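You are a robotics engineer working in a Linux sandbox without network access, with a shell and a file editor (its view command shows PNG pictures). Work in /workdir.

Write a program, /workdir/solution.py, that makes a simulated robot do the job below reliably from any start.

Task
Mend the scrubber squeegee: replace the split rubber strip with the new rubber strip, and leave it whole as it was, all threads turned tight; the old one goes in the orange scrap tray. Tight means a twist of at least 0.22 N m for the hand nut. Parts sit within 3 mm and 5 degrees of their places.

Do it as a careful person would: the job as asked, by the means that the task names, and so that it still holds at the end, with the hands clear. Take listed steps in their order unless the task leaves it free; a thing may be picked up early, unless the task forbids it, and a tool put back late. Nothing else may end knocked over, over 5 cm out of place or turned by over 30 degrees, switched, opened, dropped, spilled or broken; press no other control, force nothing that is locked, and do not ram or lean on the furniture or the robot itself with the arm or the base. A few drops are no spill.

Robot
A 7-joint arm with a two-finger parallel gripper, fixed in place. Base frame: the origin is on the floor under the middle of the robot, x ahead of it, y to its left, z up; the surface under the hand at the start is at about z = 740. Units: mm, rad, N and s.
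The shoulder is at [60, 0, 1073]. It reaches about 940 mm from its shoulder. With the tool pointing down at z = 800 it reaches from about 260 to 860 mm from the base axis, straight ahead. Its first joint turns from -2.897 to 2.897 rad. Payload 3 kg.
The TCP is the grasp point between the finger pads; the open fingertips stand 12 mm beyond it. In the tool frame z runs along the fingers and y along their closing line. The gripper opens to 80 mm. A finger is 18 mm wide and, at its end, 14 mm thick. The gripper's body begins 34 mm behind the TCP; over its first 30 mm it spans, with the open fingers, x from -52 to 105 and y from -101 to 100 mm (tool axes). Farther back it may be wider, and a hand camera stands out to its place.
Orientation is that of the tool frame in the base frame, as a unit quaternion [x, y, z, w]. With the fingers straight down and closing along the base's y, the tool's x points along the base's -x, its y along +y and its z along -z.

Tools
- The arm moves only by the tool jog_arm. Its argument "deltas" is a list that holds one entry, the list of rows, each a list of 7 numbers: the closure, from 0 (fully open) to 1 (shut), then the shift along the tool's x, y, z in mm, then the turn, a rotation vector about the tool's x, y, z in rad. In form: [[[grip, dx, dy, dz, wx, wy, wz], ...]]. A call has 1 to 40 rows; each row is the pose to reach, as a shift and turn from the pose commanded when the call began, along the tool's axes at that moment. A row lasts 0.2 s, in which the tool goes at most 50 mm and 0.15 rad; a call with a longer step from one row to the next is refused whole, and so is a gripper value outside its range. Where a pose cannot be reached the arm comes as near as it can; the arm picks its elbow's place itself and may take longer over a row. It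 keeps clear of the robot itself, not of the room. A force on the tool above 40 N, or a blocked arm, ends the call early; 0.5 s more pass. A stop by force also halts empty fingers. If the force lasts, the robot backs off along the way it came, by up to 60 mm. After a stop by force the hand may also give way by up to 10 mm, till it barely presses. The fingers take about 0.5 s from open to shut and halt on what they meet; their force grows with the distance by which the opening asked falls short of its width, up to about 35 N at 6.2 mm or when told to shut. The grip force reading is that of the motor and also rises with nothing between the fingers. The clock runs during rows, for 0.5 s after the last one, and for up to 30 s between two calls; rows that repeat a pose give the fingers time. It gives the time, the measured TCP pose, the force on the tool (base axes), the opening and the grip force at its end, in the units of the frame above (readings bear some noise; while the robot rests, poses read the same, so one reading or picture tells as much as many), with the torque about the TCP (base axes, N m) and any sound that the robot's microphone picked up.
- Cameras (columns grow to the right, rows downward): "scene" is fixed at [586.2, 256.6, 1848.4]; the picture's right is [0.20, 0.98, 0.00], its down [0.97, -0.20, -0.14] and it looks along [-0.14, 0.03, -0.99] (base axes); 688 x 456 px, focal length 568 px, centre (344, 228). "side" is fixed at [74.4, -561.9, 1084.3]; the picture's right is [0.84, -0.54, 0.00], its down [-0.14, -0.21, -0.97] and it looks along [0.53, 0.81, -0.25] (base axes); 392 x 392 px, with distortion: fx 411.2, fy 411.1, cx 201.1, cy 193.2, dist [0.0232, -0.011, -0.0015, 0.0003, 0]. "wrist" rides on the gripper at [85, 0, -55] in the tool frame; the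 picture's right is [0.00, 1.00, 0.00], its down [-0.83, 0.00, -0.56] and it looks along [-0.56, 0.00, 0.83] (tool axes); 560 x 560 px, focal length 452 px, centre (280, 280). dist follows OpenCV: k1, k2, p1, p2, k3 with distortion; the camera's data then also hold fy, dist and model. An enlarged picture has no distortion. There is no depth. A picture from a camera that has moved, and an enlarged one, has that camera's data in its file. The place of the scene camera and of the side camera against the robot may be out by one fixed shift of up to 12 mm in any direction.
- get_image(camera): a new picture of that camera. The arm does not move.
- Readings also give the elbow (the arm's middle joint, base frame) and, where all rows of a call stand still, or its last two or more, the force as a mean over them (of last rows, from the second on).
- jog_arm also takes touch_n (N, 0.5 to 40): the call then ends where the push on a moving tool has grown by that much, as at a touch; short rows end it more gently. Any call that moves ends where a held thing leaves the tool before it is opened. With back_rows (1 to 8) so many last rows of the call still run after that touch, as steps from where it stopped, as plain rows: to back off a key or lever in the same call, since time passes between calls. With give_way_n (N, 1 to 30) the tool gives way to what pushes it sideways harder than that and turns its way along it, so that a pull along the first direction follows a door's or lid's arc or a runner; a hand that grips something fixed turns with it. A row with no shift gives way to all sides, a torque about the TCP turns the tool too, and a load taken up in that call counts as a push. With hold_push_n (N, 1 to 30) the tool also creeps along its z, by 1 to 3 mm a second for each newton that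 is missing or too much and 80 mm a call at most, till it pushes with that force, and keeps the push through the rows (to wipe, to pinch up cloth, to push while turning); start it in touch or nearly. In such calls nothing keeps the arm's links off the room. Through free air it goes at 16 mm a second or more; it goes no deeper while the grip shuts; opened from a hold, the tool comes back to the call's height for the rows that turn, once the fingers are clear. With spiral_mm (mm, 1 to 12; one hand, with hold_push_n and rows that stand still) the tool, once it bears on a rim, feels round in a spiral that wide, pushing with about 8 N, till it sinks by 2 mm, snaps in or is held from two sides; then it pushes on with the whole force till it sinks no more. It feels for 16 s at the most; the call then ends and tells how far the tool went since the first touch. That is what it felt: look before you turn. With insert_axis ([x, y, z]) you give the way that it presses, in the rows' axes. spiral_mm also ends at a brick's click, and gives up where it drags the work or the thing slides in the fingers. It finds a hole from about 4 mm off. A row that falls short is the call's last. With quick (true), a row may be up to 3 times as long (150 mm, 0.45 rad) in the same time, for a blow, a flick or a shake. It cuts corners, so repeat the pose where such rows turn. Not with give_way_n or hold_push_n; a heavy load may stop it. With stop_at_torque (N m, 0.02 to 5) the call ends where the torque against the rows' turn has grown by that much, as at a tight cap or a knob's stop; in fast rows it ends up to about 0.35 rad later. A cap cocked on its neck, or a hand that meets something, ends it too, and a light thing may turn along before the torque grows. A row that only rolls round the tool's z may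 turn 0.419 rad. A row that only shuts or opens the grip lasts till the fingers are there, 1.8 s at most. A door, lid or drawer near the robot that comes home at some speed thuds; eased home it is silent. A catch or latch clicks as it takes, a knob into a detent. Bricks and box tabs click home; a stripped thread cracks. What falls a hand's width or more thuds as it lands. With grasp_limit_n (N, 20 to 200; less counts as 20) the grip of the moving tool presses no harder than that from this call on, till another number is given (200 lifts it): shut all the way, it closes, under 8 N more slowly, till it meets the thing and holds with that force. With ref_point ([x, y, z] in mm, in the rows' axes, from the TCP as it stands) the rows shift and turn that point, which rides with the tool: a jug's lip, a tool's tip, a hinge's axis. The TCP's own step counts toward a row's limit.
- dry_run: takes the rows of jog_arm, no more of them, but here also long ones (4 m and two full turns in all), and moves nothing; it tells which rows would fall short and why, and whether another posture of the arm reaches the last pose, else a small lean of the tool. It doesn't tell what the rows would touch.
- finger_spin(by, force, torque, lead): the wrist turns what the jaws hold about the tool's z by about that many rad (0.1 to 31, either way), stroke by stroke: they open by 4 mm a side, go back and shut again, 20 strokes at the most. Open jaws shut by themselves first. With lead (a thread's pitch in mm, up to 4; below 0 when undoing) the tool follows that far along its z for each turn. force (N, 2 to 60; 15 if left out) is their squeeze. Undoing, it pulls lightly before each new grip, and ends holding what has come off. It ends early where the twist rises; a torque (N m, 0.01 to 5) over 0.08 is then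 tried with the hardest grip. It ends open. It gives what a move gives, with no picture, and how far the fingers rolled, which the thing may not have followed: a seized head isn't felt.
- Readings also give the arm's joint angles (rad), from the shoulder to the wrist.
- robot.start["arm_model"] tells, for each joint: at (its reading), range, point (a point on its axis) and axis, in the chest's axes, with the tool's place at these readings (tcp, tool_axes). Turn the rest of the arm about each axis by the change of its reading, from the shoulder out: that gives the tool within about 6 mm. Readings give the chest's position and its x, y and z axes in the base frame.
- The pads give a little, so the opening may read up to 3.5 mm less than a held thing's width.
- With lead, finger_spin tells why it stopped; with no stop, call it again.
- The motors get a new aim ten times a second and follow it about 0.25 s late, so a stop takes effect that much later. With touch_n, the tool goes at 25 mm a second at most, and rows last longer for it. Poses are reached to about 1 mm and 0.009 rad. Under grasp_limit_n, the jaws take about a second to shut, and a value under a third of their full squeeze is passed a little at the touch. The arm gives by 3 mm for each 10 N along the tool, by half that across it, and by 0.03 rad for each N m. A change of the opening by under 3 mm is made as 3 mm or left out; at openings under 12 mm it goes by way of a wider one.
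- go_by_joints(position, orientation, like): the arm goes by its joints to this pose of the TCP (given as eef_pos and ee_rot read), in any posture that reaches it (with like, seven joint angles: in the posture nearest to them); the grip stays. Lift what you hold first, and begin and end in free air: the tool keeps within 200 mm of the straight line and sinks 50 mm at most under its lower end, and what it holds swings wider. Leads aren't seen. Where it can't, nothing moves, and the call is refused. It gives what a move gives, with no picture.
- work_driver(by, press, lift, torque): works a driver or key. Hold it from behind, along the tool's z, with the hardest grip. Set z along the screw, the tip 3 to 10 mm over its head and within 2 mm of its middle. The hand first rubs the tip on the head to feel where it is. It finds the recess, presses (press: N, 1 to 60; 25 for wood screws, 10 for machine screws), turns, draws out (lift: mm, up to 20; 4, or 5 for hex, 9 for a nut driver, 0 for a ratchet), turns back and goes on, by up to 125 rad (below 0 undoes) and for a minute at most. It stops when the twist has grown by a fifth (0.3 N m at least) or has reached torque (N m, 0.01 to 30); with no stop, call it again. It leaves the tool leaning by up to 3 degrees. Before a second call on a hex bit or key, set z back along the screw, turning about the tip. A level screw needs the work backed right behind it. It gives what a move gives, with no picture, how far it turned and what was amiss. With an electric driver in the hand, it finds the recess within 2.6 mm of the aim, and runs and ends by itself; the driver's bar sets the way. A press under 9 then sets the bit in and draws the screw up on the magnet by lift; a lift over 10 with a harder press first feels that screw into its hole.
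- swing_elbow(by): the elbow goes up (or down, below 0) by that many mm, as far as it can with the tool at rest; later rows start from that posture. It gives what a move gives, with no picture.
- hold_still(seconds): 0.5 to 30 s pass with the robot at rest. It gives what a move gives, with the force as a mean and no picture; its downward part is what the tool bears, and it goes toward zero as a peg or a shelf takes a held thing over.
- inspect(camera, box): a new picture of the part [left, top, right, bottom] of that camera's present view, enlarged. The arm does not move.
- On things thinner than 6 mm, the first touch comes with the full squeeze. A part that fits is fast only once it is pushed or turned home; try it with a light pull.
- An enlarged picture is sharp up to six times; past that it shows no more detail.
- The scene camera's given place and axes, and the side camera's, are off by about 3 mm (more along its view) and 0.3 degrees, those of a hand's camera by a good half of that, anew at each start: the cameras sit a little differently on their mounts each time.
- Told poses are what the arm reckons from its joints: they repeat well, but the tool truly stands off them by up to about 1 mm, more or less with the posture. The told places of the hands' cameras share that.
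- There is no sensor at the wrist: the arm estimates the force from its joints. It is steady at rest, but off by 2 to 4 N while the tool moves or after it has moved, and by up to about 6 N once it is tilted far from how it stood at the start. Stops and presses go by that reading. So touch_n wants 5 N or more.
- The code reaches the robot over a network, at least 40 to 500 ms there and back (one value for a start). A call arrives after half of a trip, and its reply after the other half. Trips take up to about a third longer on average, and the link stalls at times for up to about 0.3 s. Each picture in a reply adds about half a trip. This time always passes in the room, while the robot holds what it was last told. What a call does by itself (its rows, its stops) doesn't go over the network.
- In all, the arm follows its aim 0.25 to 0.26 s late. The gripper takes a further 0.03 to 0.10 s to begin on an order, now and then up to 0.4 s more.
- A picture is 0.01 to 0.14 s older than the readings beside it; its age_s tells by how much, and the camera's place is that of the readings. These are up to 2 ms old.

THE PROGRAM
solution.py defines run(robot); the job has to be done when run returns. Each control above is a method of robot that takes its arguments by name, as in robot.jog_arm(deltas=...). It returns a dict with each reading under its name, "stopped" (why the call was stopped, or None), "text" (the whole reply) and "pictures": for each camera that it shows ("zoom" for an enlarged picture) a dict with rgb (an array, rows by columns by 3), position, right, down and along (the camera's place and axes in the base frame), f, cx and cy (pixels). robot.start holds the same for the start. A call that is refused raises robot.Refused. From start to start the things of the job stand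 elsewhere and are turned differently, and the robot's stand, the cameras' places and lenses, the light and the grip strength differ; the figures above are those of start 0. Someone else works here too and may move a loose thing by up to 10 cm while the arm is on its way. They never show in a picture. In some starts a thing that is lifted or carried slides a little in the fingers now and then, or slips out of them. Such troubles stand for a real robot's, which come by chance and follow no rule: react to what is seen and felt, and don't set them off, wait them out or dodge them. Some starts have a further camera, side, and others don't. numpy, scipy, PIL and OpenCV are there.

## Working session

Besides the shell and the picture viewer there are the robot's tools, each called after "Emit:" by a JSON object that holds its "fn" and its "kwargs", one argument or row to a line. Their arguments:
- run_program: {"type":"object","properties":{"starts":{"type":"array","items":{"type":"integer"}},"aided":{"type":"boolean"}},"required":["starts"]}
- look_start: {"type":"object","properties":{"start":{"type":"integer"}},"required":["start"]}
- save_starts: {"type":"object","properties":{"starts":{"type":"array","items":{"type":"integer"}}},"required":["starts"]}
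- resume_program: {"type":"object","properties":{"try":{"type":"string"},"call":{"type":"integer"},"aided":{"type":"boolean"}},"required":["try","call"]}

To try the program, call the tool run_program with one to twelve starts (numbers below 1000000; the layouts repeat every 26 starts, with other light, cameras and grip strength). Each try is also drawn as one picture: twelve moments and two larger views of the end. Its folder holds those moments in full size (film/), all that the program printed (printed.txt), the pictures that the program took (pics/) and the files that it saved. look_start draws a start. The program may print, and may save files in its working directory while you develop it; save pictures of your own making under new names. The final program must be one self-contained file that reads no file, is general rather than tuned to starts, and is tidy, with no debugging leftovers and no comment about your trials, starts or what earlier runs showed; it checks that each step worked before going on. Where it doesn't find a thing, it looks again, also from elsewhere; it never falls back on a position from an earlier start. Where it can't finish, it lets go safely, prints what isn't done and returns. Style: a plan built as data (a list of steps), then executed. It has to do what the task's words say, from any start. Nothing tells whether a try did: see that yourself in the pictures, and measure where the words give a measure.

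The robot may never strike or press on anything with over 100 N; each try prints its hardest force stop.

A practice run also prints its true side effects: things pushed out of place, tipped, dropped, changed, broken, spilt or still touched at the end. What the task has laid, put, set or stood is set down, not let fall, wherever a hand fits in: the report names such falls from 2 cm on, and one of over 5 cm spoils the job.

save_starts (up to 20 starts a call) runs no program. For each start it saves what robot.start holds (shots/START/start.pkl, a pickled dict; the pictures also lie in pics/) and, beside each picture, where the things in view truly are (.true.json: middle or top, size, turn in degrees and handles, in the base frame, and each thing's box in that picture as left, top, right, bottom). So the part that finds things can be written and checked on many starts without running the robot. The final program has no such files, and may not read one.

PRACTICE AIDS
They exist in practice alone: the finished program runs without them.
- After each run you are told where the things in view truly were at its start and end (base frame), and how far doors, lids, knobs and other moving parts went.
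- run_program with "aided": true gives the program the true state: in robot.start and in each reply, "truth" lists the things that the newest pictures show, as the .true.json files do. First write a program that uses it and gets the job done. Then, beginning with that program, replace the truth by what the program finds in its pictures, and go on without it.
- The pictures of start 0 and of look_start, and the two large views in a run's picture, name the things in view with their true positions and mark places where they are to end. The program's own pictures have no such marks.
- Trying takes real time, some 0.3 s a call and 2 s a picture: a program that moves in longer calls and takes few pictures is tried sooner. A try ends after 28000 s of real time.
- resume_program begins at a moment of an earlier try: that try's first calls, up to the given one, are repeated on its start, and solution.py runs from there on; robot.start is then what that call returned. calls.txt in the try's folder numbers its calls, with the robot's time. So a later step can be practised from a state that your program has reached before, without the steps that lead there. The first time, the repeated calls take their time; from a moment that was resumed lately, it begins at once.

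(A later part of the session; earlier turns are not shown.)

View /workdir/view/m.png

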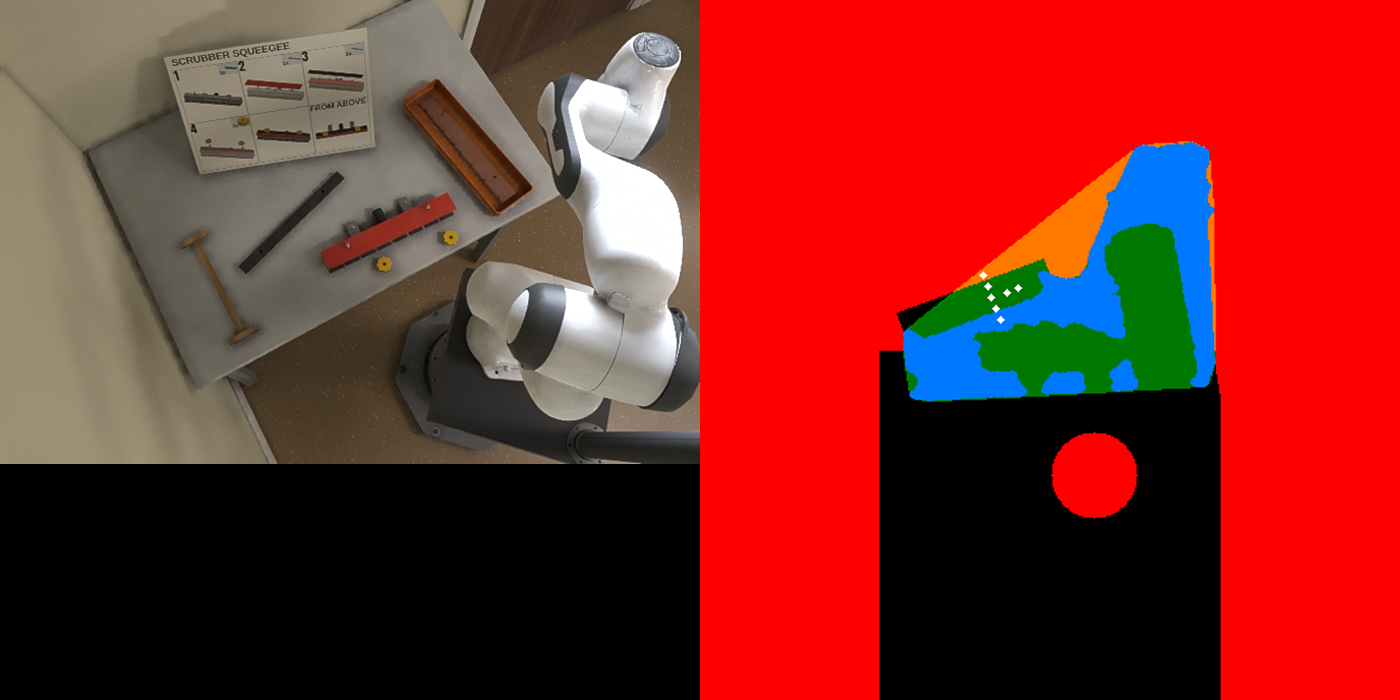

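```bash
cd /workdir; ls; wc -l src/*.py; cat build.sh; cat dev/tail.py
```

```text
__pycache__
build.sh
dev
pics
runs
shots
solution.py
src
start0
view
  120 src/a_head.py
  132 src/b_see.py
  185 src/c_fit.py
  203 src/d_map.py
  141 src/e_arm.py
  874 src/f_job.py
 1655 total
#!/bin/bash
cd /workdir/src
if [ "$1" = final ]; then cat a_head.py b_see.py c_fit.py d_map.py e_arm.py f_job.py | grep -v '# DEV$' > ../solution.py
else cat a_head.py b_see.py c_fit.py d_map.py e_arm.py f_job.py ../dev/tail.py > ../solution.py; fi
python -m py_compile ../solution.py && wc -l ../solution.py


# DEV tail
import traceback, builtins
np.set_printoptions(precision=2, suppress=True, linewidth=220)
_S = dict(n=0, t=0.0, seen={}, job=None)
_file = open('log.txt', 'w')
def _fmt(a):
    if isinstance(a, (float, np.floating)): return '%.2f' % a
    if isinstance(a, (list, np.ndarray)): return ' '.join(str(np.array(a)).split())
    return str(a)
def log(*a, end='\n'):
    _file.write(('[%d p%d] ' % (_S['n'], _S.get('p', 0)) if end == '\n' else '') + ' '.join(map(_fmt, a)) + end); _file.flush()
def log_trouble():
    tb = traceback.format_exc().strip().split('\n')
    log('TROUBLE', tb[-1][:200], '<', ' '.join(l.split(', in ')[-1] for l in tb if l.strip().startswith('File')), 'match', np.array(getattr(match, 'last', 0)))
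class _Proxy:
    def __init__(self, robot): self._r = robot; self.start = robot.start; self.Refused = robot.Refused; RESUME and self._pic()
    def _pic(self): self.start = dict(self.start, pictures=self._r.get_image(camera='scene')['pictures']); RESUME['n'] += 1
    def __getattr__(self, name):
        def call(**kw):
            job = _S['job']; inject = False
            if INJECT and name == 'jog_arm' and job and job.hold and job.arm.loaded and 'hold_push_n' not in kw and _S.get('drops', 0) < MAXDROPS:
                rows = kw['deltas'][0]; thing = job.hold.thing; rng = _S['rng']
                if _S.get('lift') is not thing:
                    _S['lift'] = thing; far = FAR[thing.name.split()[-1]]
                    _S['left'] = (rng.uniform(20, 45) if rng.random() < 0.3 else rng.uniform(45, far)) if rng.random() < INJECT.get(thing.name.split()[-1], 0) else 1e9
                way = np.cumsum(np.linalg.norm(np.diff(np.vstack([np.zeros(3), np.array(rows)[:, 1:4]]), axis=0), axis=1))
                if _S['left'] <= way[-1]:
                    k = int(np.argmax(way >= _S['left'])); w = job.arm.width; inject = True; _S['drops'] = _S.get('drops', 0) + 1
                    tail = (rows + rows[-1:] * 3)[k:k + 2]
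                    kw = dict(deltas=[(rows[:k] + [[1 - (w + 14) / 80] + r[1:] for r in tail + tail[-1:] * 2] + [[1] + tail[-1][1:]] * 4)[-40:]])
                _S['left'] -= way[-1]
            if job and not job.hold: _S['lift'] = None
            r = getattr(self._r, name)(**kw); _S['n'] += 1; _S['t'] = r.get('clock', _S['t'])
            if inject: r['stopped'] = 'INJECT'
            if r.get('stopped') and 'as much as was asked' not in r['stopped']: log('STOP', r['stopped'][:200], r.get('eef_pos'), r.get('contact_force'))
            for k in r:
                if k.startswith('out of reach') or 'sound' in k or 'heard' in k: log('KEY', k[:150], str(r[k])[:150])
            if 'pictures' in r and r['pictures']: _S['p'] = _S.get('p', 0) + 1
            if 'elbow' in r:
                e = (np.array(r['elbow']) - SHOULDER) @ frame(bearing(np.array(r['eef_pos']) - SHOULDER))
                if abs(e[1]) > _S.get('e', 30) + 25: _S['e'] = abs(e[1]); log('    elbow', e, np.array(r['joint angles']))
            job = _S['job']; held = job.hold.thing.name.split()[-1] if job and job.hold else None
            names = {}
            for t in r.get('truth') or []:
                names.setdefault(t['name'], []).append(np.r_[t.get('centre', t.get('top')), t['yaw'], t.get('tilt', 0)])
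            for nm, ps in names.items():
                old = _S['seen'].setdefault(nm, [])
                for p in ps:
                    if held and job.arm.loaded and held in nm and np.linalg.norm(p[:2] - r.get('eef_pos', job.arm.at)[:2]) < (60 if held == 'nut' else 400) and job.hold.thing.name.split()[0] in nm + ' first second':
                        if 'eef_pos' in r:
                            R = Rotation.from_quat(r['ee_rot']).as_matrix(); q = np.r_[(p[:3] - r['eef_pos']) @ R, p[4]]
                            if _S.get('q') is None or _S['q'][0] != nm or np.abs(q - _S['q'][1]).max() > 2.2: log('    T in hand', nm, q); _S['q'] = (nm, q)
                        continue
                    d = [np.linalg.norm(p[:3] - o[:3]) + (0 if 'nut' in nm else 2 * abs((p[3] - o[3] + 90) % 180 - 90)) + abs(p[4] - o[4]) for o in old]
                    if not d or min(d) > 4.5:
                        (log('    T', nm, p) if old and not ('nut' in nm and 800 < p[2] < 806) else None); old.append(p)
                        if 'nut' not in nm: del old[:-1]
            return r
        return call
_run, _init = run, Job.__init__
def _i(self, robot): _init(self, robot); _S['job'] = self
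Job.__init__ = _i
_fh = Job.free_hand
_states = open('states.txt', 'w')
def _f(self):
    _fh(self)
    P = lambda d: {k.name: (v.at.tolist(), float(v.yaw)) for k, v in d.items()}
    if self.squeegee: _states.write(repr(dict(n=_S['n'], step=_S.get('step'), mount=self.mount.tolist(), shift=self.scene_shift.tolist(), mounted=[k.name for k in self.mounted], loose=P(self.loose), homes=P(self.homes), dropped=[k.name for k in self.dropped], sq=(self.squeegee.at.tolist(), float(self.squeegee.yaw)))) + '\n'); _states.flush()
Job.free_hand = _f
_co = carry_out
def carry_out(job, step):
    _S['step'] = step.name
    if RESUME and not _S.get('resumed'):
        if step.name != RESUME['step']: return True
        _S['resumed'] = True; _S['n'] = RESUME['n']; N = {k.name: k for k in (OLD, NEW, BAR, TRAY, *NUTS)}; P = lambda d: {N[k]: Pose(np.array(v[0]), v[1]) for k, v in d.items()}
        job.mount, job.scene_shift, job.mounted, job.loose, job.homes = np.array(RESUME['mount']), np.array(RESUME['shift']), [N[k] for k in RESUME['mounted']], P(RESUME['loose']), P(RESUME['homes'])
        job.dropped, job.squeegee, job.table = {N[k] for k in RESUME['dropped']}, Pose(np.array(RESUME['sq'][0]), RESUME['sq'][1]), 0
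        log('  mount', job.mount * [1, 1, 1, 1e3, 1e3, 1e3])
    if STOP_AT and step.name.startswith(STOP_AT): return False
    return _co(job, step)
_sd = Job.set_down
def _set_down(self, pose, room=14.0):
    thing, rng = self.hold.thing, _S['rng']
    if not MOVE or thing in (OLD, NEW) or thing.name in _S.setdefault('moved', []) or rng.random() > MOVE: return _sd(self, pose, room)
    _S['moved'].append(thing.name); best = None
    for a in rng.uniform(0, 2 * np.pi, 300):
        p = Pose(pose.at + rng.uniform(60, 230) * axes(a)[0], pose.yaw + rng.uniform(-0.3, 0.3))
        if self.table.room(self.table.clear, body_discs(thing), p.at, p.yaw) < 0 or self.table.room(self.table.clear, load_discs(thing, self.lead), self.tool_for(p)[0], p.yaw) < -5: continue
        r = gap(p.at, SHOULDER); score = -min(abs(r - 250), abs(r - 835))
        if best is None or score > best[0]: best = (score, p)
    if best is None: return _sd(self, pose, room)
    at, turn = self.tool_for(best[1]); t = axes(bearing(at - SHOULDER))[1]
    for a in sorted(np.arange(-0.4, 0.41, 0.02), key=abs):
        if in_reach(at, rotation(a * t) @ turn[:, 2]): break
    log('  MOVED', thing.name, best[1].at - pose.at, gap(best[1].at, SHOULDER), np.degrees(a))
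    self.travel(at + 40 * Z, rotation(a * t) @ turn); self.arm.feel(-45, touch=6)
    self.note(thing, pose); self.homes[thing] = pose; self.let_go(room)
Job.set_down = _set_down
MOVE = 1.0
RESUME = None
STOP_AT = None
INJECT, SEED, MAXDROPS = {}, 2, 4
FAR = dict(bar=450, strip=650, nut=450)
def run(robot):
    _S['rng'] = np.random.default_rng(int(abs(robot.start['eef_pos'][0] + robot.start['joint angles'][1]) * 1000) + SEED)
    try: _run(_Proxy(robot))
    except Exception: log(traceback.format_exc()); raise
    log('END')
```

```bash
cd /workdir; cat src/a_head.py src/e_arm.py
```

```text
"""Replace the split rubber strip of a scrubber squeegee with the new one.

Units are mm, rad and N, in the robot's base frame. Each long thing has axes of its own: u along it
(its yaw) and v across it, towards the squeegee's back. Its place is the middle of the line through
its two holes, on its top face.
"""
from collections import namedtuple
from contextlib import suppress
from itertools import product

import cv2
import numpy as np
from scipy.ndimage import gaussian_filter1d
from scipy.optimize import least_squares
from scipy.spatial.transform import Rotation

Pose = namedtuple("Pose", "at yaw")
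Patch = namedtuple("Patch", "colours sign z u0 u1 v0 v1")
Flat = namedtuple("Flat", "name colours front back thick seat worn", defaults=[0.0])
Nut = namedtuple("Nut", "name colours u thick")
Hold = namedtuple("Hold", "thing offset axes")
Step = namedtuple("Step", "name action args")

Z = np.array([0.0, 0.0, 1.0])
FLAT = np.array([1.0, 1.0, 0.0])
SHOULDER = np.array([60.0, 0.0, 1073.0])
TABLE_Z, REST_Z, TRAY_FLOOR_Z, TRAY_RIM_Z, BEAM_Z, STUD_Z = 740.0, 754.0, 744.0, 770.0, 776.0, 802.0
HALF_LENGTH, STUD_U, HOLE_RADIUS = 160.0, 100.0, 3.9
NUT_SEAT_Z, NUT_FREE_Z, THREAD_PITCH = 808.0, 814.0, 1.0
LEAD, FINGERTIP = 40.0, 12.0

GREY, RED, YELLOW, ORANGE, BROWN, DARK = range(6)
PALETTE = {(0.0, 0.0): GREY, (1.05, 0.22): RED, (0.41, 0.18): BROWN,
           (0.21, 0.95): YELLOW, (0.23, 1.5): YELLOW, (0.56, 0.54): ORANGE, (0.64, 0.95): ORANGE, (0.76, 1.5): ORANGE}

OLD = Flat("split strip", (BROWN,), -30.0, 15.0, 5.0, BEAM_Z, worn=4.9)
NEW = Flat("new strip", (RED,), -30.0, 15.0, 5.0, BEAM_Z)
BAR = Flat("clamp bar", (DARK,), -12.0, 12.0, 10.0, BEAM_Z + 5.0)
NUTS = (Nut("first hand nut", (YELLOW,), STUD_U, 17.0), Nut("second hand nut", (YELLOW,), -STUD_U, 17.0))
TRAY = Flat("scrap tray", (ORANGE,), -55.0, 55.0, 30.0, TABLE_Z)


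class Trouble(Exception):
    """A step did not go as it should."""


class Unseen(Trouble):
    """A picture does not show what it should."""


class Missing(Unseen):
    """A thing is not there at all."""


class Flipped(Trouble):
    """A nut stands upside down."""


# ---------------------------------------------------------------- geometry

def wrap(angle):
    return (angle + np.pi) % (2 * np.pi) - np.pi


def axes(yaw):
    c, s = np.cos(yaw), np.sin(yaw)
    return np.stack([c, s, 0 * c], -1), np.stack([-s, c, 0 * c], -1)


def bearing(vector):
    return np.arctan2(vector[..., 1], vector[..., 0])


def level(point, z):
    return point * FLAT + z * Z


def gap(a, b):
    return np.linalg.norm((a - b) * FLAT, axis=-1)


def spot(pose, along, across=0.0, z=None):
    u, v = axes(pose.yaw)
    point = pose.at + along * u + across * v
    return point if z is None else level(point, z)


def frame(yaw, pitch=0.0):
    return Rotation.from_euler("ZY", [yaw, pitch]).as_matrix()


def rotation(vector):
    return Rotation.from_rotvec(vector).as_matrix()


def rotation_vector(turn):
    return Rotation.from_matrix(turn).as_rotvec()


def middle(flat):
    return (flat.front + flat.back) / 2


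def extent(thing):
    """Half the length of a thing, and its front and back across it."""
    if thing in NUTS:
        return 15.0, -15.0, 15.0
    return 180.0 if thing is TRAY else HALF_LENGTH, thing.front, thing.back


def breadth(thing):
    _, front, back = extent(thing)
    return back - front


def corners(pose, box, margin=0.0):
    u, front, back = np.add(box, [margin, -margin, margin])
    return np.array([spot(pose, *corner) for corner in ((-u, front), (u, front), (u, back), (-u, back))])




# ---------------------------------------------------------------- the arm

FINE_SHIFT, FINE_TURN = 1.0, 0.009
HOME_RADIUS, HOME_Z = 350.0, 1050.0
NUT_OPENING, LOWEST_ON_STUD = 47.0, NUT_SEAT_Z - 1.0


def upright(heading):
    """The tool's axes with the fingers pointing down and its x along a heading."""
    return frame(heading) * [1, -1, -1]


def heading_of(turn):
    return np.arctan2(turn[1, 0] + turn[0, 1], turn[0, 0] - turn[1, 1])


class Arm:
    """Moves of the tool to poses in the base frame. The aim is the pose last commanded."""

    def __init__(self, robot):
        self.robot, self.reading, self.closure = robot, robot.start, 0.0
        self.aim_at, self.aim_axes = self.at, self.axes
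        self.loaded, self.met = False, 0.0

    @property
    def at(self):
        return np.array(self.reading["eef_pos"], float)

    @property
    def axes(self):
        return Rotation.from_quat(self.reading["ee_rot"]).as_matrix()

    @property
    def width(self):
        return self.reading["grip_width"]

    @property
    def twist(self):
        return self.reading["ft_torque"][2]

    def jog(self, rows, **options):
        """Run rows; True where they ended early by feel, as the options ask for."""
        rows = np.array(rows, float)
        self.reading, self.closure = self.robot.jog_arm(deltas=[rows.tolist()], **options), rows[-1, 0]
        stopped, short = self.reading["stopped"], any(key.startswith("out of reach") for key in self.reading)
        aim_at, aim_axes = self.aim_at + self.aim_axes @ rows[-1, 1:4], self.aim_axes @ rotation(rows[-1, 4:])
        shift, turn = self.at - aim_at, rotation_vector(self.axes @ aim_axes.T)
        trust = 1.0 if stopped or short else 0.25
        self.aim_at = aim_at + shift * np.where(np.abs(shift) > 1.1 * FINE_SHIFT, 1.0, trust)
        self.aim_axes = rotation(turn * np.where(np.abs(turn) > FINE_TURN, 1.0, trust)) @ aim_axes
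        if self.loaded and self.width < 15:
            self.loaded = False
            raise Trouble("the part slipped out of the fingers")
        if short:
            raise Trouble("a pose is out of reach")
        if stopped and not options:
            raise Trouble(stopped)
        return bool(stopped)

    def raise_elbow(self):
        """Bring the elbow back over the line from the shoulder to the tool, if it has swung aside."""
        aside = (np.array(self.reading["elbow"]) - SHOULDER) @ axes(bearing(self.at - SHOULDER))[1]
        if abs(aside) > 90:
            self.reading = self.robot.swing_elbow(by=200)
            log("    elbow raised", aside, np.array(self.reading["joint angles"]), self.at - self.aim_at, self.reading["text"][:150].replace("\n", " "))  # DEV

    def go(self, at, turn=None, pace=None, **options):
        """Go straight to a pose, turning the way round that the wrist allows; True where a touch ended it."""
        turn = self.aim_axes if turn is None else turn
        pace = pace or (25.0 if self.loaded else 45.0)
        ends = []
        for place, tool in ((self.aim_at, self.aim_axes), (at, turn)):
            heading = unwrap(heading_of(tool), place)
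            ends.append(np.r_[place, heading, rotation_vector(upright(heading).T @ tool)])
        way = ends[1] - ends[0]
        count = int(max(np.linalg.norm(way[:3]) / pace, np.linalg.norm(way[3:]) / 0.11)) + 1
        poses = np.linspace(*ends, count + 1)[1:]
        for part in np.array_split(poses, (count + 39) // 40):
            self.raise_elbow()
            rows = [[self.closure, *(pose[:3] - self.aim_at) @ self.aim_axes,
                     *rotation_vector(self.aim_axes.T @ upright(pose[3]) @ rotation(pose[4:]))] for pose in part]
            if self.jog(rows, **options):
                return True
        return False

    def sweep(self, azimuth, heading):
        """Go by the joints, elbow up, to a pose high over the table's edge in some direction from the shoulder."""
        at = level(SHOULDER + HOME_RADIUS * axes(azimuth)[0], HOME_Z)
        posture = [azimuth, -0.5, 0.0, 2.65, 0.0, 1.0, azimuth + np.pi - unwrap(heading, at)]
        self.reading = self.robot.go_by_joints(position=at.tolist(), like=[float(angle) for angle in posture],
                                               orientation=Rotation.from_matrix(upright(heading)).as_quat().tolist())
        self.aim_at, self.aim_axes = self.at, self.axes
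        if self.reading["stopped"]:
            raise Trouble(self.reading["stopped"])

    def feel(self, rise, touch=7.0):
        """Go slowly up, or down below 0, till a touch; tell how far short of the whole way it stopped."""
        goal = self.aim_at + rise * Z
        return abs(self.at[2] - goal[2]) if self.go(goal, pace=2.0, touch_n=touch) else 0.0

    def press(self, depth):
        """Go slowly down, pushing on past a light catch; tell how far short of the whole way it stopped."""
        short = self.feel(-depth, touch=6)
        return self.feel(-short, touch=11) if short else 0.0

    def feel_round(self):
        """Feel for a hole in a small spiral, and push in."""
        self.jog([[self.closure, 0, 0, 0, 0, 0, 0]] * 3, hold_push_n=9, spiral_mm=4)

    def drag(self, shift):
        """Press lightly on what the fingertips touch, and take it along."""
        shares = np.r_[0, 0, np.linspace(0, 1, int(np.linalg.norm(shift) / 3) + 2)]
        self.jog([[self.closure, *share * shift @ self.aim_axes, 0, 0, 0] for share in shares], hold_push_n=5)

    def open(self, width):
        self.loaded = False
        self.jog([[1 - min(width, 80) / 80, 0, 0, 0, 0, 0, 0]])

    def shut(self, least, most):
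        """Shut the fingers and note the width that they meet; open them again unless it is in a range."""
        opening = 80 * (1 - self.closure)
        self.jog([[1, 0, 0, 0, 0, 0, 0]])
        self.met = self.width
        if not least < self.met < most:
            self.open(opening)
            raise Trouble(f"the fingers shut to {self.met} mm, which is not the part's width")

    def screw(self, angle):
        """Turn a nut in the grip, following its thread; above 0 tightens."""
        count = int(abs(angle) / 0.4) + 1
        shares = [*np.arange(1, count + 1) / count, 1.0]
        sink = min(THREAD_PITCH * angle / (2 * np.pi), self.aim_at[2] - LOWEST_ON_STUD)
        shut = [[1, 0, 0, 0, 0, 0, 0]] if self.closure < 1 else []
        self.jog(shut + [[1, 0, 0, share * sink, 0, 0, share * angle] for share in shares])

    def swing(self, angle):
        """Let go of a nut and turn round it."""
        count = int(abs(angle) / 0.4) + 1
        self.jog([[1 - NUT_OPENING / 80, 0, 0, 0, 0, 0, share * angle] for share in [*np.arange(count + 1) / count, 1.0]])
```

```bash
cd /workdir; sed -n 1,450p src/f_job.py
```

```text
# ---------------------------------------------------------------- the job

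CRUISE_Z, NUT_GRIP_DEPTH = 840.0, 4.0
GRIP_HEIGHT = {OLD: -1.0, NEW: -1.0, BAR: 2.7}
TIGHT_TWIST = 0.3
TIPPING_PITCHES = np.radians([52, -25])


def handy(lead, lean):
    """Whether a flat part can be laid on the studs with a grip this far ahead of its middle and leaning so much."""
    return LEAD - 12 < lead < LEAD + 35 and lean < 0.11


def opening_for(flat):
    return breadth(flat) + 9.0


def flat_grips(flat, at, turn, doubt=0.0):
    """Tool poses in reach for gripping a flat part, which may lie lower by some doubt, each with a cost."""
    for lead, pitch, roll in product([LEAD, 30, 55, 70, 90, *range(-140, 141, 20)], range(-20, 21, 5), range(-10, 11, 5)):
        place = at + turn @ [lead, middle(flat), GRIP_HEIGHT[flat]]
        place[2] = max(place[2] - doubt, TABLE_Z + FINGERTIP + 1.1 + 0.15 * abs(pitch) + 0.8 * abs(roll))
        tool = upright(bearing(turn[:, 0])) @ rotation(np.radians([roll, pitch, 0]))
        if in_reach(place, tool[:, 2]):
            cost = abs(lead - LEAD) + 6 * max(abs(lead) - 90, 0) + 6 * abs(pitch) + 12 * abs(roll)
            yield place, tool, cost + (0 if handy(lead, np.radians(abs(pitch) + 2 * abs(roll))) else 100)


def on_stud(top):
    """The tool's place for turning a nut on its stud, with the fingertips clear of the bar."""
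    return level(top, max(top[2] - NUT_GRIP_DEPTH, LOWEST_ON_STUD))


def nut_grips(top, heading, slant=0.0):
    """Tool poses in reach for gripping a nut, each with a cost: best at the given heading, the more so if it slants that way."""
    for turn, pitch in product(np.radians(np.arange(-180, 180, 15)), np.radians(np.arange(-20, 31, 10))):
        place, tool = top - NUT_GRIP_DEPTH * Z, upright(heading + turn) @ rotation([0, pitch, 0])
        if in_reach(place, tool[:, 2]):
            yield place, tool, 30 * abs(turn) + 200 * slant * np.sin(turn) ** 2 + 3000 * abs(pitch)


def lies_in(tray, pose):
    return (np.abs((corners(pose, extent(OLD)) - tray.at) @ frame(tray.yaw))[:, :2] <= [180, 55]).all()


class Job:
    """What is known about the things, and the actions that the plan is made of."""

    def __init__(self, robot):
        self.robot, self.arm = robot, Arm(robot)
        self.mount, self.scene_shift = np.zeros(6), np.zeros(3)
        self.mounted, self.loose, self.dropped, self.hold = [OLD, BAR, *NUTS], {}, set(), None
        self.squeegee = self.table = None
        self.homes, self.tried = {}, []

    def note(self, thing, pose=None, dropped=False, mounted=False):
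        """Record a thing as loose at a pose (dropped: it may lie anyhow), as mounted, or as neither."""
        self.mounted = [part for part in self.mounted if part is not thing] + [thing] * mounted
        self.dropped = self.dropped - {thing} | set([thing] * dropped)
        self.loose.pop(thing, None)
        if pose:
            self.loose[thing] = pose

    # ------------------------------------------------------------ looking

    def look(self):
        return View(self.robot.get_image(camera="wrist")["pictures"]["wrist"], self.mount, on_hand=True)

    def scene(self):
        view = View(self.robot.get_image(camera="scene")["pictures"]["scene"])
        view.at = view.at + self.scene_shift
        return view

    def lookouts(self):
        """Directions for the arm, those first in which it hides least of the table from the scene camera."""
        view = View(self.robot.start["pictures"]["scene"])
        work = view.on_plane(view.centre, TABLE_Z)
        ahead = bearing(work - SHOULDER)
        zone = np.array([work + 400 * side * axes(ahead)[1] - back * axes(ahead)[0] for side in np.linspace(-1, 1, 9) for back in (0, 200)])

        def hiding(azimuth):
            hand = level(SHOULDER + HOME_RADIUS * axes(azimuth)[0], HOME_Z)
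            shadows = view.on_plane(view.project(hand + np.outer([0, 120, 300], Z)), TABLE_Z)
            return shortfall(gap(shadows[:, None], zone).min(), 260) + 2000 * abs(azimuth - ahead)

        return sorted(set(np.clip(ahead + np.array([-1.3, -0.9, -0.45, 0.0, 0.45, 0.9, 1.3]), -1.9, 1.9)), key=hiding)

    def rise(self):
        """Take the hand up and back, clear of everything on the table."""
        arm = self.arm
        if arm.at[2] < HOME_Z - 100:
            with suppress(Trouble):
                arm.go(level(arm.aim_at, max(arm.aim_at[2], CRUISE_Z + 50)))
            with suppress(self.robot.Refused):
                arm.sweep(bearing(arm.at - SHOULDER), roll_middle(arm.at))

    def scenes(self):
        """Scene views with the arm out of the way in one direction after another."""
        self.rise()
        for lookout in self.lookouts()[:4]:
            with suppress(self.robot.Refused):
                self.arm.sweep(lookout, lookout + ROLL_MIDDLE)
            yield self.scene()

    def survey(self):
        """Find everything afresh; what stays unseen is looked for by the hand camera where it was last."""
        views, found = [], set() if OLD in [*self.mounted, *self.loose] else {TRAY}
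        for view in self.scenes():
            if self.table is None and not self.find_first(view):
                continue
            views.append(view)
            found |= {thing for thing in self.loose if thing not in found and self.find_again(thing, view)}
            if found >= set(self.loose):
                break
        if not views:
            raise Unseen("the squeegee, the new strip and the tray are not all to be seen")
        hidden = views[0].shadow(corners(pose, extent(thing), 5) for thing, pose in self.loose.items())
        pose, score = locate(views[0], squeegee_model(self.layers), self.squeegee, 130, 0.7, hidden)
        log("  survey squeegee", pose.at, np.degrees(pose.yaw), score)  # DEV
        if score > 0.6:
            self.squeegee = pose
        self.table = Table(views[0], self.squeegee, [(pose, extent(thing)) for thing, pose in self.loose.items()])

    def find_first(self, view):
        self.squeegee, score = locate(view, squeegee_model(self.layers), Pose(view.on_plane(view.centre, TABLE_Z), 0.0), 400, np.pi)
        for thing, top in ((NEW, REST_Z + NEW.thick), (TRAY, TRAY_RIM_Z)):
            near = Pose(level(self.squeegee.at, top), self.squeegee.yaw - np.pi / 2)
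            self.loose[thing], fit = locate(view, model_of(thing, top), near, 650, np.pi / 2)
            score = min(score, fit - 0.1)
        return score > 0.6

    def find_again(self, thing, view):
        """Look for a loose thing near its last place, then all over the table."""
        others = [self.place_of(nut) for nut in NUTS if thing in NUTS and nut is not thing]
        for reach, swing, least in ((12, 0.05, 0.8), (130, 0.7, 0.55), (450, np.pi / 2, 0.7)):
            pose = self.loose[thing]
            pose, score = locate(view, model_of(thing, pose.at[2]), pose, reach, 0 if thing in NUTS else swing, self.lookalike(thing, view), others)
            log("  survey" if score > least else "  unseen", thing.name, pose.at, np.degrees(pose.yaw), score)  # DEV
            if score > least:
                self.loose[thing] = pose
                return True
        return False

    def lookalike(self, thing, view):
        """Where a view shows the squeegee, which is as dark as the bar; a bar that fell may well lie on it."""
        outlines = [corners(Pose(level(self.squeegee.at, z), self.squeegee.yaw), (HALF_LENGTH, v, 45.0), 2)
                    for z, v in ((TABLE_Z, -32.0), (BEAM_Z, -15.0))]
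        return view.shadow([np.vstack(outlines)] if thing is BAR and thing not in self.dropped else [])

    @property
    def layers(self):
        return [part for part in self.mounted if part not in NUTS]

    @property
    def studs(self):
        return [spot(self.squeegee, u, 0, STUD_Z) for u in (-STUD_U, STUD_U)]

    @property
    def posts(self):
        """Points of the squeegee which the hand has to keep off when it is low: the studs, and the bar on them."""
        bar = [spot(self.squeegee, u, v) for u, v in product(np.linspace(-150, 150, 7), (-16, 16))]
        return bar if BAR in self.mounted else self.studs

    def place_of(self, nut):
        return self.loose[nut].at if nut in self.loose else spot(self.squeegee, nut.u, 0, NUT_SEAT_Z)

    def on_rest(self, thing):
        return thing is NEW and thing not in self.dropped and self.loose[NEW].at[2] > REST_Z

    def seat(self, flat):
        return Pose(level(self.squeegee.at, flat.seat + flat.thick), self.squeegee.yaw)

    def is_seated(self, flat, at, turn):
        """Whether a flat part lies in line with the studs and so low that they must go through its holes."""
        seat = self.seat(flat)
        return all((np.abs((at + u * turn[:, 0] - seat.at) @ frame(seat.yaw)) < [STUD_U + 30, 5, 3]).all() for u in (0, STUD_U))

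    def find_near(self, thing, guess, view, hidden=None, shape=None):
        """A thing's pose in a view of the hand camera, by its colour and its shape from above."""
        pose, score = locate(view, model_of(shape or thing, guess.at[2]), guess, 60, 0 if thing in NUTS else 0.3, hidden)
        log("  near", thing.name, pose.at, np.degrees(pose.yaw), score)  # DEV
        if score < (0.35 if thing in self.dropped and thing not in NUTS else 0.55):
            raise Missing(f"the {thing.name} is not where it was")
        return pose

    def look_from(self, point, heading, back, above):
        self.travel(*within_reach(point, point - back * axes(heading)[0] + above * Z, upright(heading)))
        return self.look()

    def find_nut(self, nut, heading):
        """The middle of a nut's top from two looks, which leave the hand over it."""
        top = self.place_of(nut)
        self.dropped |= {nut} & set(self.loose)
        high = self.look_from(top, heading, 50, 85)
        first = see_nut(high, self.find_near(nut, Pose(top, 0.0), high).at)
        low = self.look_from(first, heading, 0, 25)
        top = cross_rays([(high, first), (low, see_nut(low, first, 9.0))])
        log("  nut", first, top)  # DEV
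        if shows_boss(low, top):
            self.note(nut, Pose(top, heading), dropped=True)
            raise Flipped(f"the {nut.name} is upside down")
        if nut in self.loose and gap(top, spot(self.squeegee, nut.u)) < 6 and NUT_SEAT_Z - 2 < top[2] < NUT_FREE_Z + 2:
            self.note(nut, mounted=True)
        elif nut in self.loose:
            raised = bool(top[2] > TABLE_Z + nut.thick + 2.5)
            top[2] = top[2] if raised else TABLE_Z + nut.thick
            self.note(nut, Pose(top, heading), dropped=raised)
        return top

    def find_fallen(self, nut, heading):
        """The middle of a nut that may lie anyhow, the way from there to its hole's mouth, and whether it is on its side."""
        near = level(self.place_of(nut), BEAM_Z)
        views = [self.look_from(level(near, CRUISE_Z), heading, back, 30) for back in (40, -35)]
        centres, mouths, spreads = zip(*(see_knob(view, near) for view in views))
        centre, mouth = (cross_rays(zip(views, points)) for points in (centres, mouths))
        (narrow, wide), ways = np.linalg.eigh(spreads[0])
        log("  dropped nut", centre, mouth - centre, np.sqrt(narrow / wide), np.degrees(bearing(ways[:, 0])))  # DEV
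        if not TABLE_Z < centre[2] < NUT_FREE_Z:
            raise Unseen(f"the look at the {nut.name} makes no sense")
        on_side = narrow < 0.8 ** 2 * wide
        return centre, 8 * np.r_[ways[:, 0], 0] if on_side else mouth - centre, on_side

    def find_flat(self, flat):
        """Place and axes of a loose flat part, which may lie raised, aslant or upside down, from two looks."""
        pose, fell, lowest = self.loose[flat], flat in self.dropped, TABLE_Z + flat.thick
        high = self.look_from(spot(pose, 110), pose.yaw, 0, 150)
        try:
            self.loose[flat] = pose = self.find_near(flat, pose, high, self.lookalike(flat, high))
        except Missing:
            edge = flat._replace(front=middle(flat) - 4, back=middle(flat) + 4)
            top = Pose(level(pose.at, TABLE_Z + breadth(flat)), pose.yaw)
            self.note(flat, self.find_near(flat, top, high, self.lookalike(flat, high), edge), dropped=True)
            raise Unseen(f"the {flat.name} stands on edge") from None
        at, turn = pose.at, frame(pose.yaw)
        if fell:
            at, turn = see_edges(high, flat, at, turn, 7.0)
            pose = self.find_near(flat, Pose(level(at, max(at[2], lowest)), pose.yaw), high)
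            at, turn = (at + ((pose.at - at) @ turn[:, 0]) * turn[:, 0], turn) if at[2] > lowest else (pose.at, frame(pose.yaw))
            log("  rough", at, np.degrees([bearing(turn[:, 0]), turn[2, 0]]), np.ravel(see_edges.last))  # DEV
        place, tool, _ = self.clearest(flat, flat_grips(flat, at, turn))
        self.travel(level(place, max(place[2] + 50, CRUISE_Z if fell else 0)), tool)
        low = self.look()
        at, turn = see_edges(low, flat, at, turn)
        for see in (see_hole, see_flipped) if fell else (see_hole,):
            with suppress(Unseen):
                at, turn = see(low, flat, at, turn)
                break
        else:
            hole_in_sight = (place - at) @ turn[:, 0] > LEAD - 15
            if hole_in_sight and not fell or fell and self.tried:
                raise Unseen(f"the hole of the {flat.name} is not where it should be")
        log("  flat", at, np.degrees([bearing(turn[:, 0]), turn[2, 0]]), np.ravel(see_edges.last))  # DEV
        if not TABLE_Z - 4 < at[2] - flat.thick < STUD_Z + 8 or abs(turn[2, 0]) > 0.35:
            raise Unseen(f"the look at the {flat.name} makes no sense")
        raised = bool((fell or pose.at[2] > lowest) and at[2] + HALF_LENGTH * abs(turn[2, 0]) > lowest + 4)
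        if not raised:
            at, turn = level(at, lowest), frame(bearing(turn[:, 0]))
        if self.is_seated(flat, at, turn):
            self.note(flat, mounted=True)
        else:
            self.note(flat, Pose(at, bearing(turn[:, 0])), dropped=fell and raised)
        if raised and not fell:
            self.homes[flat] = self.loose[flat]
        return at, turn

    def find_stud(self, u, view):
        return see_stud(view, spot(self.squeegee, u, 0, STUD_Z), BEAM_Z + sum(part.thick for part in self.layers))

    def find_studs(self, back, across):
        """Measure the squeegee's pose by its studs, with the hand about this far behind and beside each."""
        for behind in (back, back + 15, back - 15):
            views = []
            for u in (-STUD_U, STUD_U):
                self.travel(spot(self.squeegee, u - behind, across, CRUISE_Z - 10), self.tool_for(self.squeegee)[1])
                views.append(self.look())
            with suppress(Unseen):
                tops = [self.find_stud(u, view) for u, view in zip((-STUD_U, STUD_U), views)]
                log("  studs", tops, gap(*tops))  # DEV
                if abs(gap(*tops) - 2 * STUD_U) < 1.3:
                    self.squeegee = Pose(level(np.mean(tops, axis=0), TABLE_Z), bearing(tops[1] - tops[0]))
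                    return
        raise Unseen("the studs are not where they should be")

    def see_held(self):
        """Measure how the held thing sits in the fingers, where it may have slid; tell its place and axes."""
        view, (thing, offset, turn) = self.look(), self.hold
        at, turn = view.tool_at + view.tool_axes @ offset, view.tool_axes @ turn
        if thing in NUTS:
            at = see_nut(view, at + (2 - offset[2]) * view.tool_axes[:, 2], 11.0, view.tool_axes.T[1:])
        else:
            at, turn = see_hole(view, thing, *see_edges(view, thing, at, turn, 6.0))
        self.hold = self.hold._replace(offset=(at - view.tool_at) @ view.tool_axes, axes=view.tool_axes.T @ turn)
        log("  held", thing.name, self.hold.offset, np.degrees(rotation_vector(self.hold.axes @ upright(0))))  # DEV
        return at, turn

    def nut_top(self, swing):
        """The middle of the top of the nut between the fingers, seen before and after a swing round it."""
        sightings = []
        for angle in (0.0, swing):
            if angle:
                self.arm.swing(angle)
            view = self.look()
            sightings.append((view, see_nut(view, view.tool_at + NUT_GRIP_DEPTH * Z, 7.0, view.tool_axes.T[1:])))
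        log("  nut top", cross_rays(sightings), self.arm.at)  # DEV
        return cross_rays(sightings)

    # ------------------------------------------------------------ moving and handling

    def tool_for(self, pose):
        """The tool's pose that brings the held thing, level, to a pose."""
        if self.hold is None:
            return pose.at, upright(pose.yaw)
        turn = frame(pose.yaw) @ self.hold.axes.T
        return pose.at - turn @ self.hold.offset, turn

    @property
    def lead(self):
        """How far ahead of the held thing's middle the fingers are."""
        return -self.hold.offset @ self.hold.axes[:, 0]

    @property
    def lean(self):
        """How far the tool leans when the held thing is level."""
        return np.linalg.norm(self.hold.axes[:2, 2])

    def travel(self, at, turn):
        """Go to a pose of the tool: straight if it is near, else up, across the table and down."""
        arm = self.arm
        if arm.at[2] > HOME_Z - 20:
            arm.sweep(bearing(at - SHOULDER), heading_of(turn))
        start, end = Pose(arm.aim_at, heading_of(arm.aim_axes)), Pose(at, heading_of(turn))
        if gap(start.at, at) > 60 or abs(wrap(end.yaw - start.yaw)) > 0.3:
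            heights = np.maximum([start.at[2], at[2]], CRUISE_Z)
            if start.at[2] < heights[0] - 12:
                arm.go(level(start.at, heights[0]))
            if gap(start.at, at) > 220 or self.hold and abs(wrap(end.yaw - start.yaw)) > 2:
                via = self.table.half_way(load_discs(self.hold.thing, self.lead) if self.hold else HAND, start, end)
                arm.go(level(via.at, heights.mean()), frame(via.yaw - end.yaw) @ turn)
            if at[2] < heights[1] - 12:
                arm.go(level(at, heights[1]), turn)
        arm.go(at, turn)

    def obstacles(self, thing):
        boxes = [(pose, extent(other)) for other, pose in self.loose.items() if other not in (thing, TRAY)]
        rest = self.homes.get(NEW)
        if rest and rest.at[2] > REST_Z:
            boxes += [(Pose(spot(rest, u), rest.yaw), box) for u, box in REST_PARTS]
        return self.table.obstacles(boxes, self.squeegee, self.loose[TRAY])

    def clearest(self, thing, grips, opening=0.0, shift=0.0):
        """The best of some grips and its cost. With an opening, the room for fingers and hand counts, after some shift."""
        grips = list(grips)
        if not grips:
            raise Trouble(f"the {thing.name} is out of reach")
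        places, tools, costs = (np.array(part) for part in zip(*grips))
        places, headings = places + shift, np.array([heading_of(tool) for tool in tools])
        if opening:
            room = self.table.room(self.obstacles(thing), finger_discs(opening, 9), places, headings)
            costs = costs + 4 * np.minimum(shortfall(room, 4), 150)
            if not self.on_rest(thing):
                posts = self.posts if places[:, 2].min() < BEAM_Z else ()
                costs = costs + np.minimum(0.3 * self.table.hand_cost(places, headings, posts), 4000)
            for grip in self.tried:
                costs = costs + 1000 * (gap(places, grip.at) + 30 * np.abs(np.sin(headings - grip.yaw)) < 18)
        return places[costs.argmin()], tools[costs.argmin()], costs.min()

    def drag(self, flat, shift):
        """Press the shut fingertips on a loose flat part and take it along by a shift, if the hand has room for it."""
        arm, pose = self.arm, self.loose[flat]
        along, across, turns = np.mgrid[-130:131:10, -8:9:8, 0:4].reshape(3, -1)
        places, headings = spot(pose, along[:, None], middle(flat) + across[:, None], BEAM_Z), pose.yaw + turns * np.pi / 2
        costs = (np.abs(along) + 5 * np.abs(across) + 2 * shortfall(self.table.room(self.obstacles(flat), finger_discs(0, 8), places, headings), 0)
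                 + sum(self.table.hand_cost(places + share * shift, headings, self.posts) for share in np.linspace(0, 1, 4)))
        place, heading = places[costs.argmin()], headings[costs.argmin()]
        log("  press", shift @ frame(pose.yaw), along[costs.argmin()], across[costs.argmin()], turns[costs.argmin()], costs.min())  # DEV
        if costs.min() > 4000:
            return
        self.travel(level(place, CRUISE_Z + 5), upright(heading))
        arm.open(0)
        arm.feel(TABLE_Z + FINGERTIP + 1 - arm.aim_at[2], touch=6)
        touched, (u, v, _) = arm.at[2] - FINGERTIP, (place - self.squeegee.at) @ frame(self.squeegee.yaw)
        on_squeegee = abs(u) < HALF_LENGTH and -20 < v < 60 and touched < flat.seat + flat.thick + 3
        log("  touched", touched, u, v)  # DEV
        if touched > TABLE_Z + 2.5 and not on_squeegee:
            arm.drag(shift)
            self.note(flat, Pose(level(pose.at + shift, TABLE_Z + flat.thick), pose.yaw), dropped=True)
            if abs(arm.at[2] - FINGERTIP - TABLE_Z - breadth(flat)) < 2.5:
                self.lay_over(flat)
        arm.go(level(arm.aim_at, CRUISE_Z))
        arm.open(80)
        self.tried = []

    def way_out(self, flat):
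        """The shift that gives the fingers room beside a loose flat part; none if they have it, or it would take things along."""
        pose, field = self.loose[flat], self.obstacles(flat)
        by_squeegee = pose.at[2] < TRAY_RIM_Z and self.table.room(self.table.berth, body_discs(flat), pose.at, pose.yaw) < 0
        if lies_in(self.loose[TRAY], pose) or pose.at[2] > TABLE_Z + flat.thick and not by_squeegee and len(self.tried) < 3:
            return np.zeros(3)
        grips, shifts = list(flat_grips(flat, pose.at, frame(pose.yaw))), DRAGS @ np.array(axes(pose.yaw))
        costs = [self.clearest(flat, grips, opening_for(flat), shift)[2] + self.table.drag_cost(field, flat, pose, shift) for shift in shifts]
        costs[0] += 1000 if len(self.tried) > 1 else -250
        log("  drag costs", np.round(costs))  # DEV
        return shifts[np.argmin(costs)]

    def way_down(self, flat):
        """The shift across a flat part that brings it down where it leans: away from the squeegee and the table's edge."""
        pose, field, table = self.loose[flat], self.obstacles(flat), self.table

        def cost_of(shift):
            rooms = [table.room(distances, body_discs(flat), pose.at + shift, pose.yaw) for distances in (table.berth, table.top)]
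            return 0.1 * table.drag_cost(field, flat, pose, shift) + shortfall(np.array(rooms), 40).sum()

        return min((side * axes(pose.yaw)[1] for side in (-45, 45)), key=cost_of)

    def lay_over(self, flat):
        """Lay over a flat part that stands on edge under the hand: grip it by its top, lean it past its balance and let go."""
        arm, pose, shift, top = self.arm, self.loose[flat], self.way_down(flat), TABLE_Z + breadth(flat)
        at, turn = level(arm.aim_at, top + FINGERTIP - 7), upright(pose.yaw)
        arm.go(at + 25 * Z)
        self.lower_onto(top, at, turn, flat.thick + 24)
        arm.shut(flat.thick - 4, flat.thick + 3)
        arm.go(at + 5 * Z + shift / 4, rotation(0.52 * np.cross(Z, shift) / np.linalg.norm(shift)) @ turn, touch_n=12)
        self.note(flat, Pose(level(pose.at + shift / 3, TABLE_Z + flat.thick), pose.yaw), dropped=True)
        self.let_go()
        arm.go(level(arm.aim_at, CRUISE_Z), turn)

    def find_free(self, flat):
        """Place and axes of a loose flat part, once it lies on its face with room for the fingers beside it."""
        for count in range(5):
            try:
                at, turn = self.find_flat(flat)
            except Unseen as unseen:
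                log("  awry", unseen)  # DEV
                if isinstance(unseen, Missing) or flat not in self.dropped:
                    raise
                if count % 2:
                    self.drag(flat, self.way_down(flat))
                continue
            if flat in self.mounted or self.on_rest(flat) or not (shift := self.way_out(flat)).any():
                return at, turn
            self.drag(flat, shift)
        return self.find_flat(flat)

    def lower_onto(self, top_z, at, turn, opening):
        """Bring the open fingers down round a thing whose top is at some height."""
        self.tried.append(Pose(at, heading_of(turn)))
        self.arm.open(opening)
        self.travel(at + 25 * Z, turn)
```

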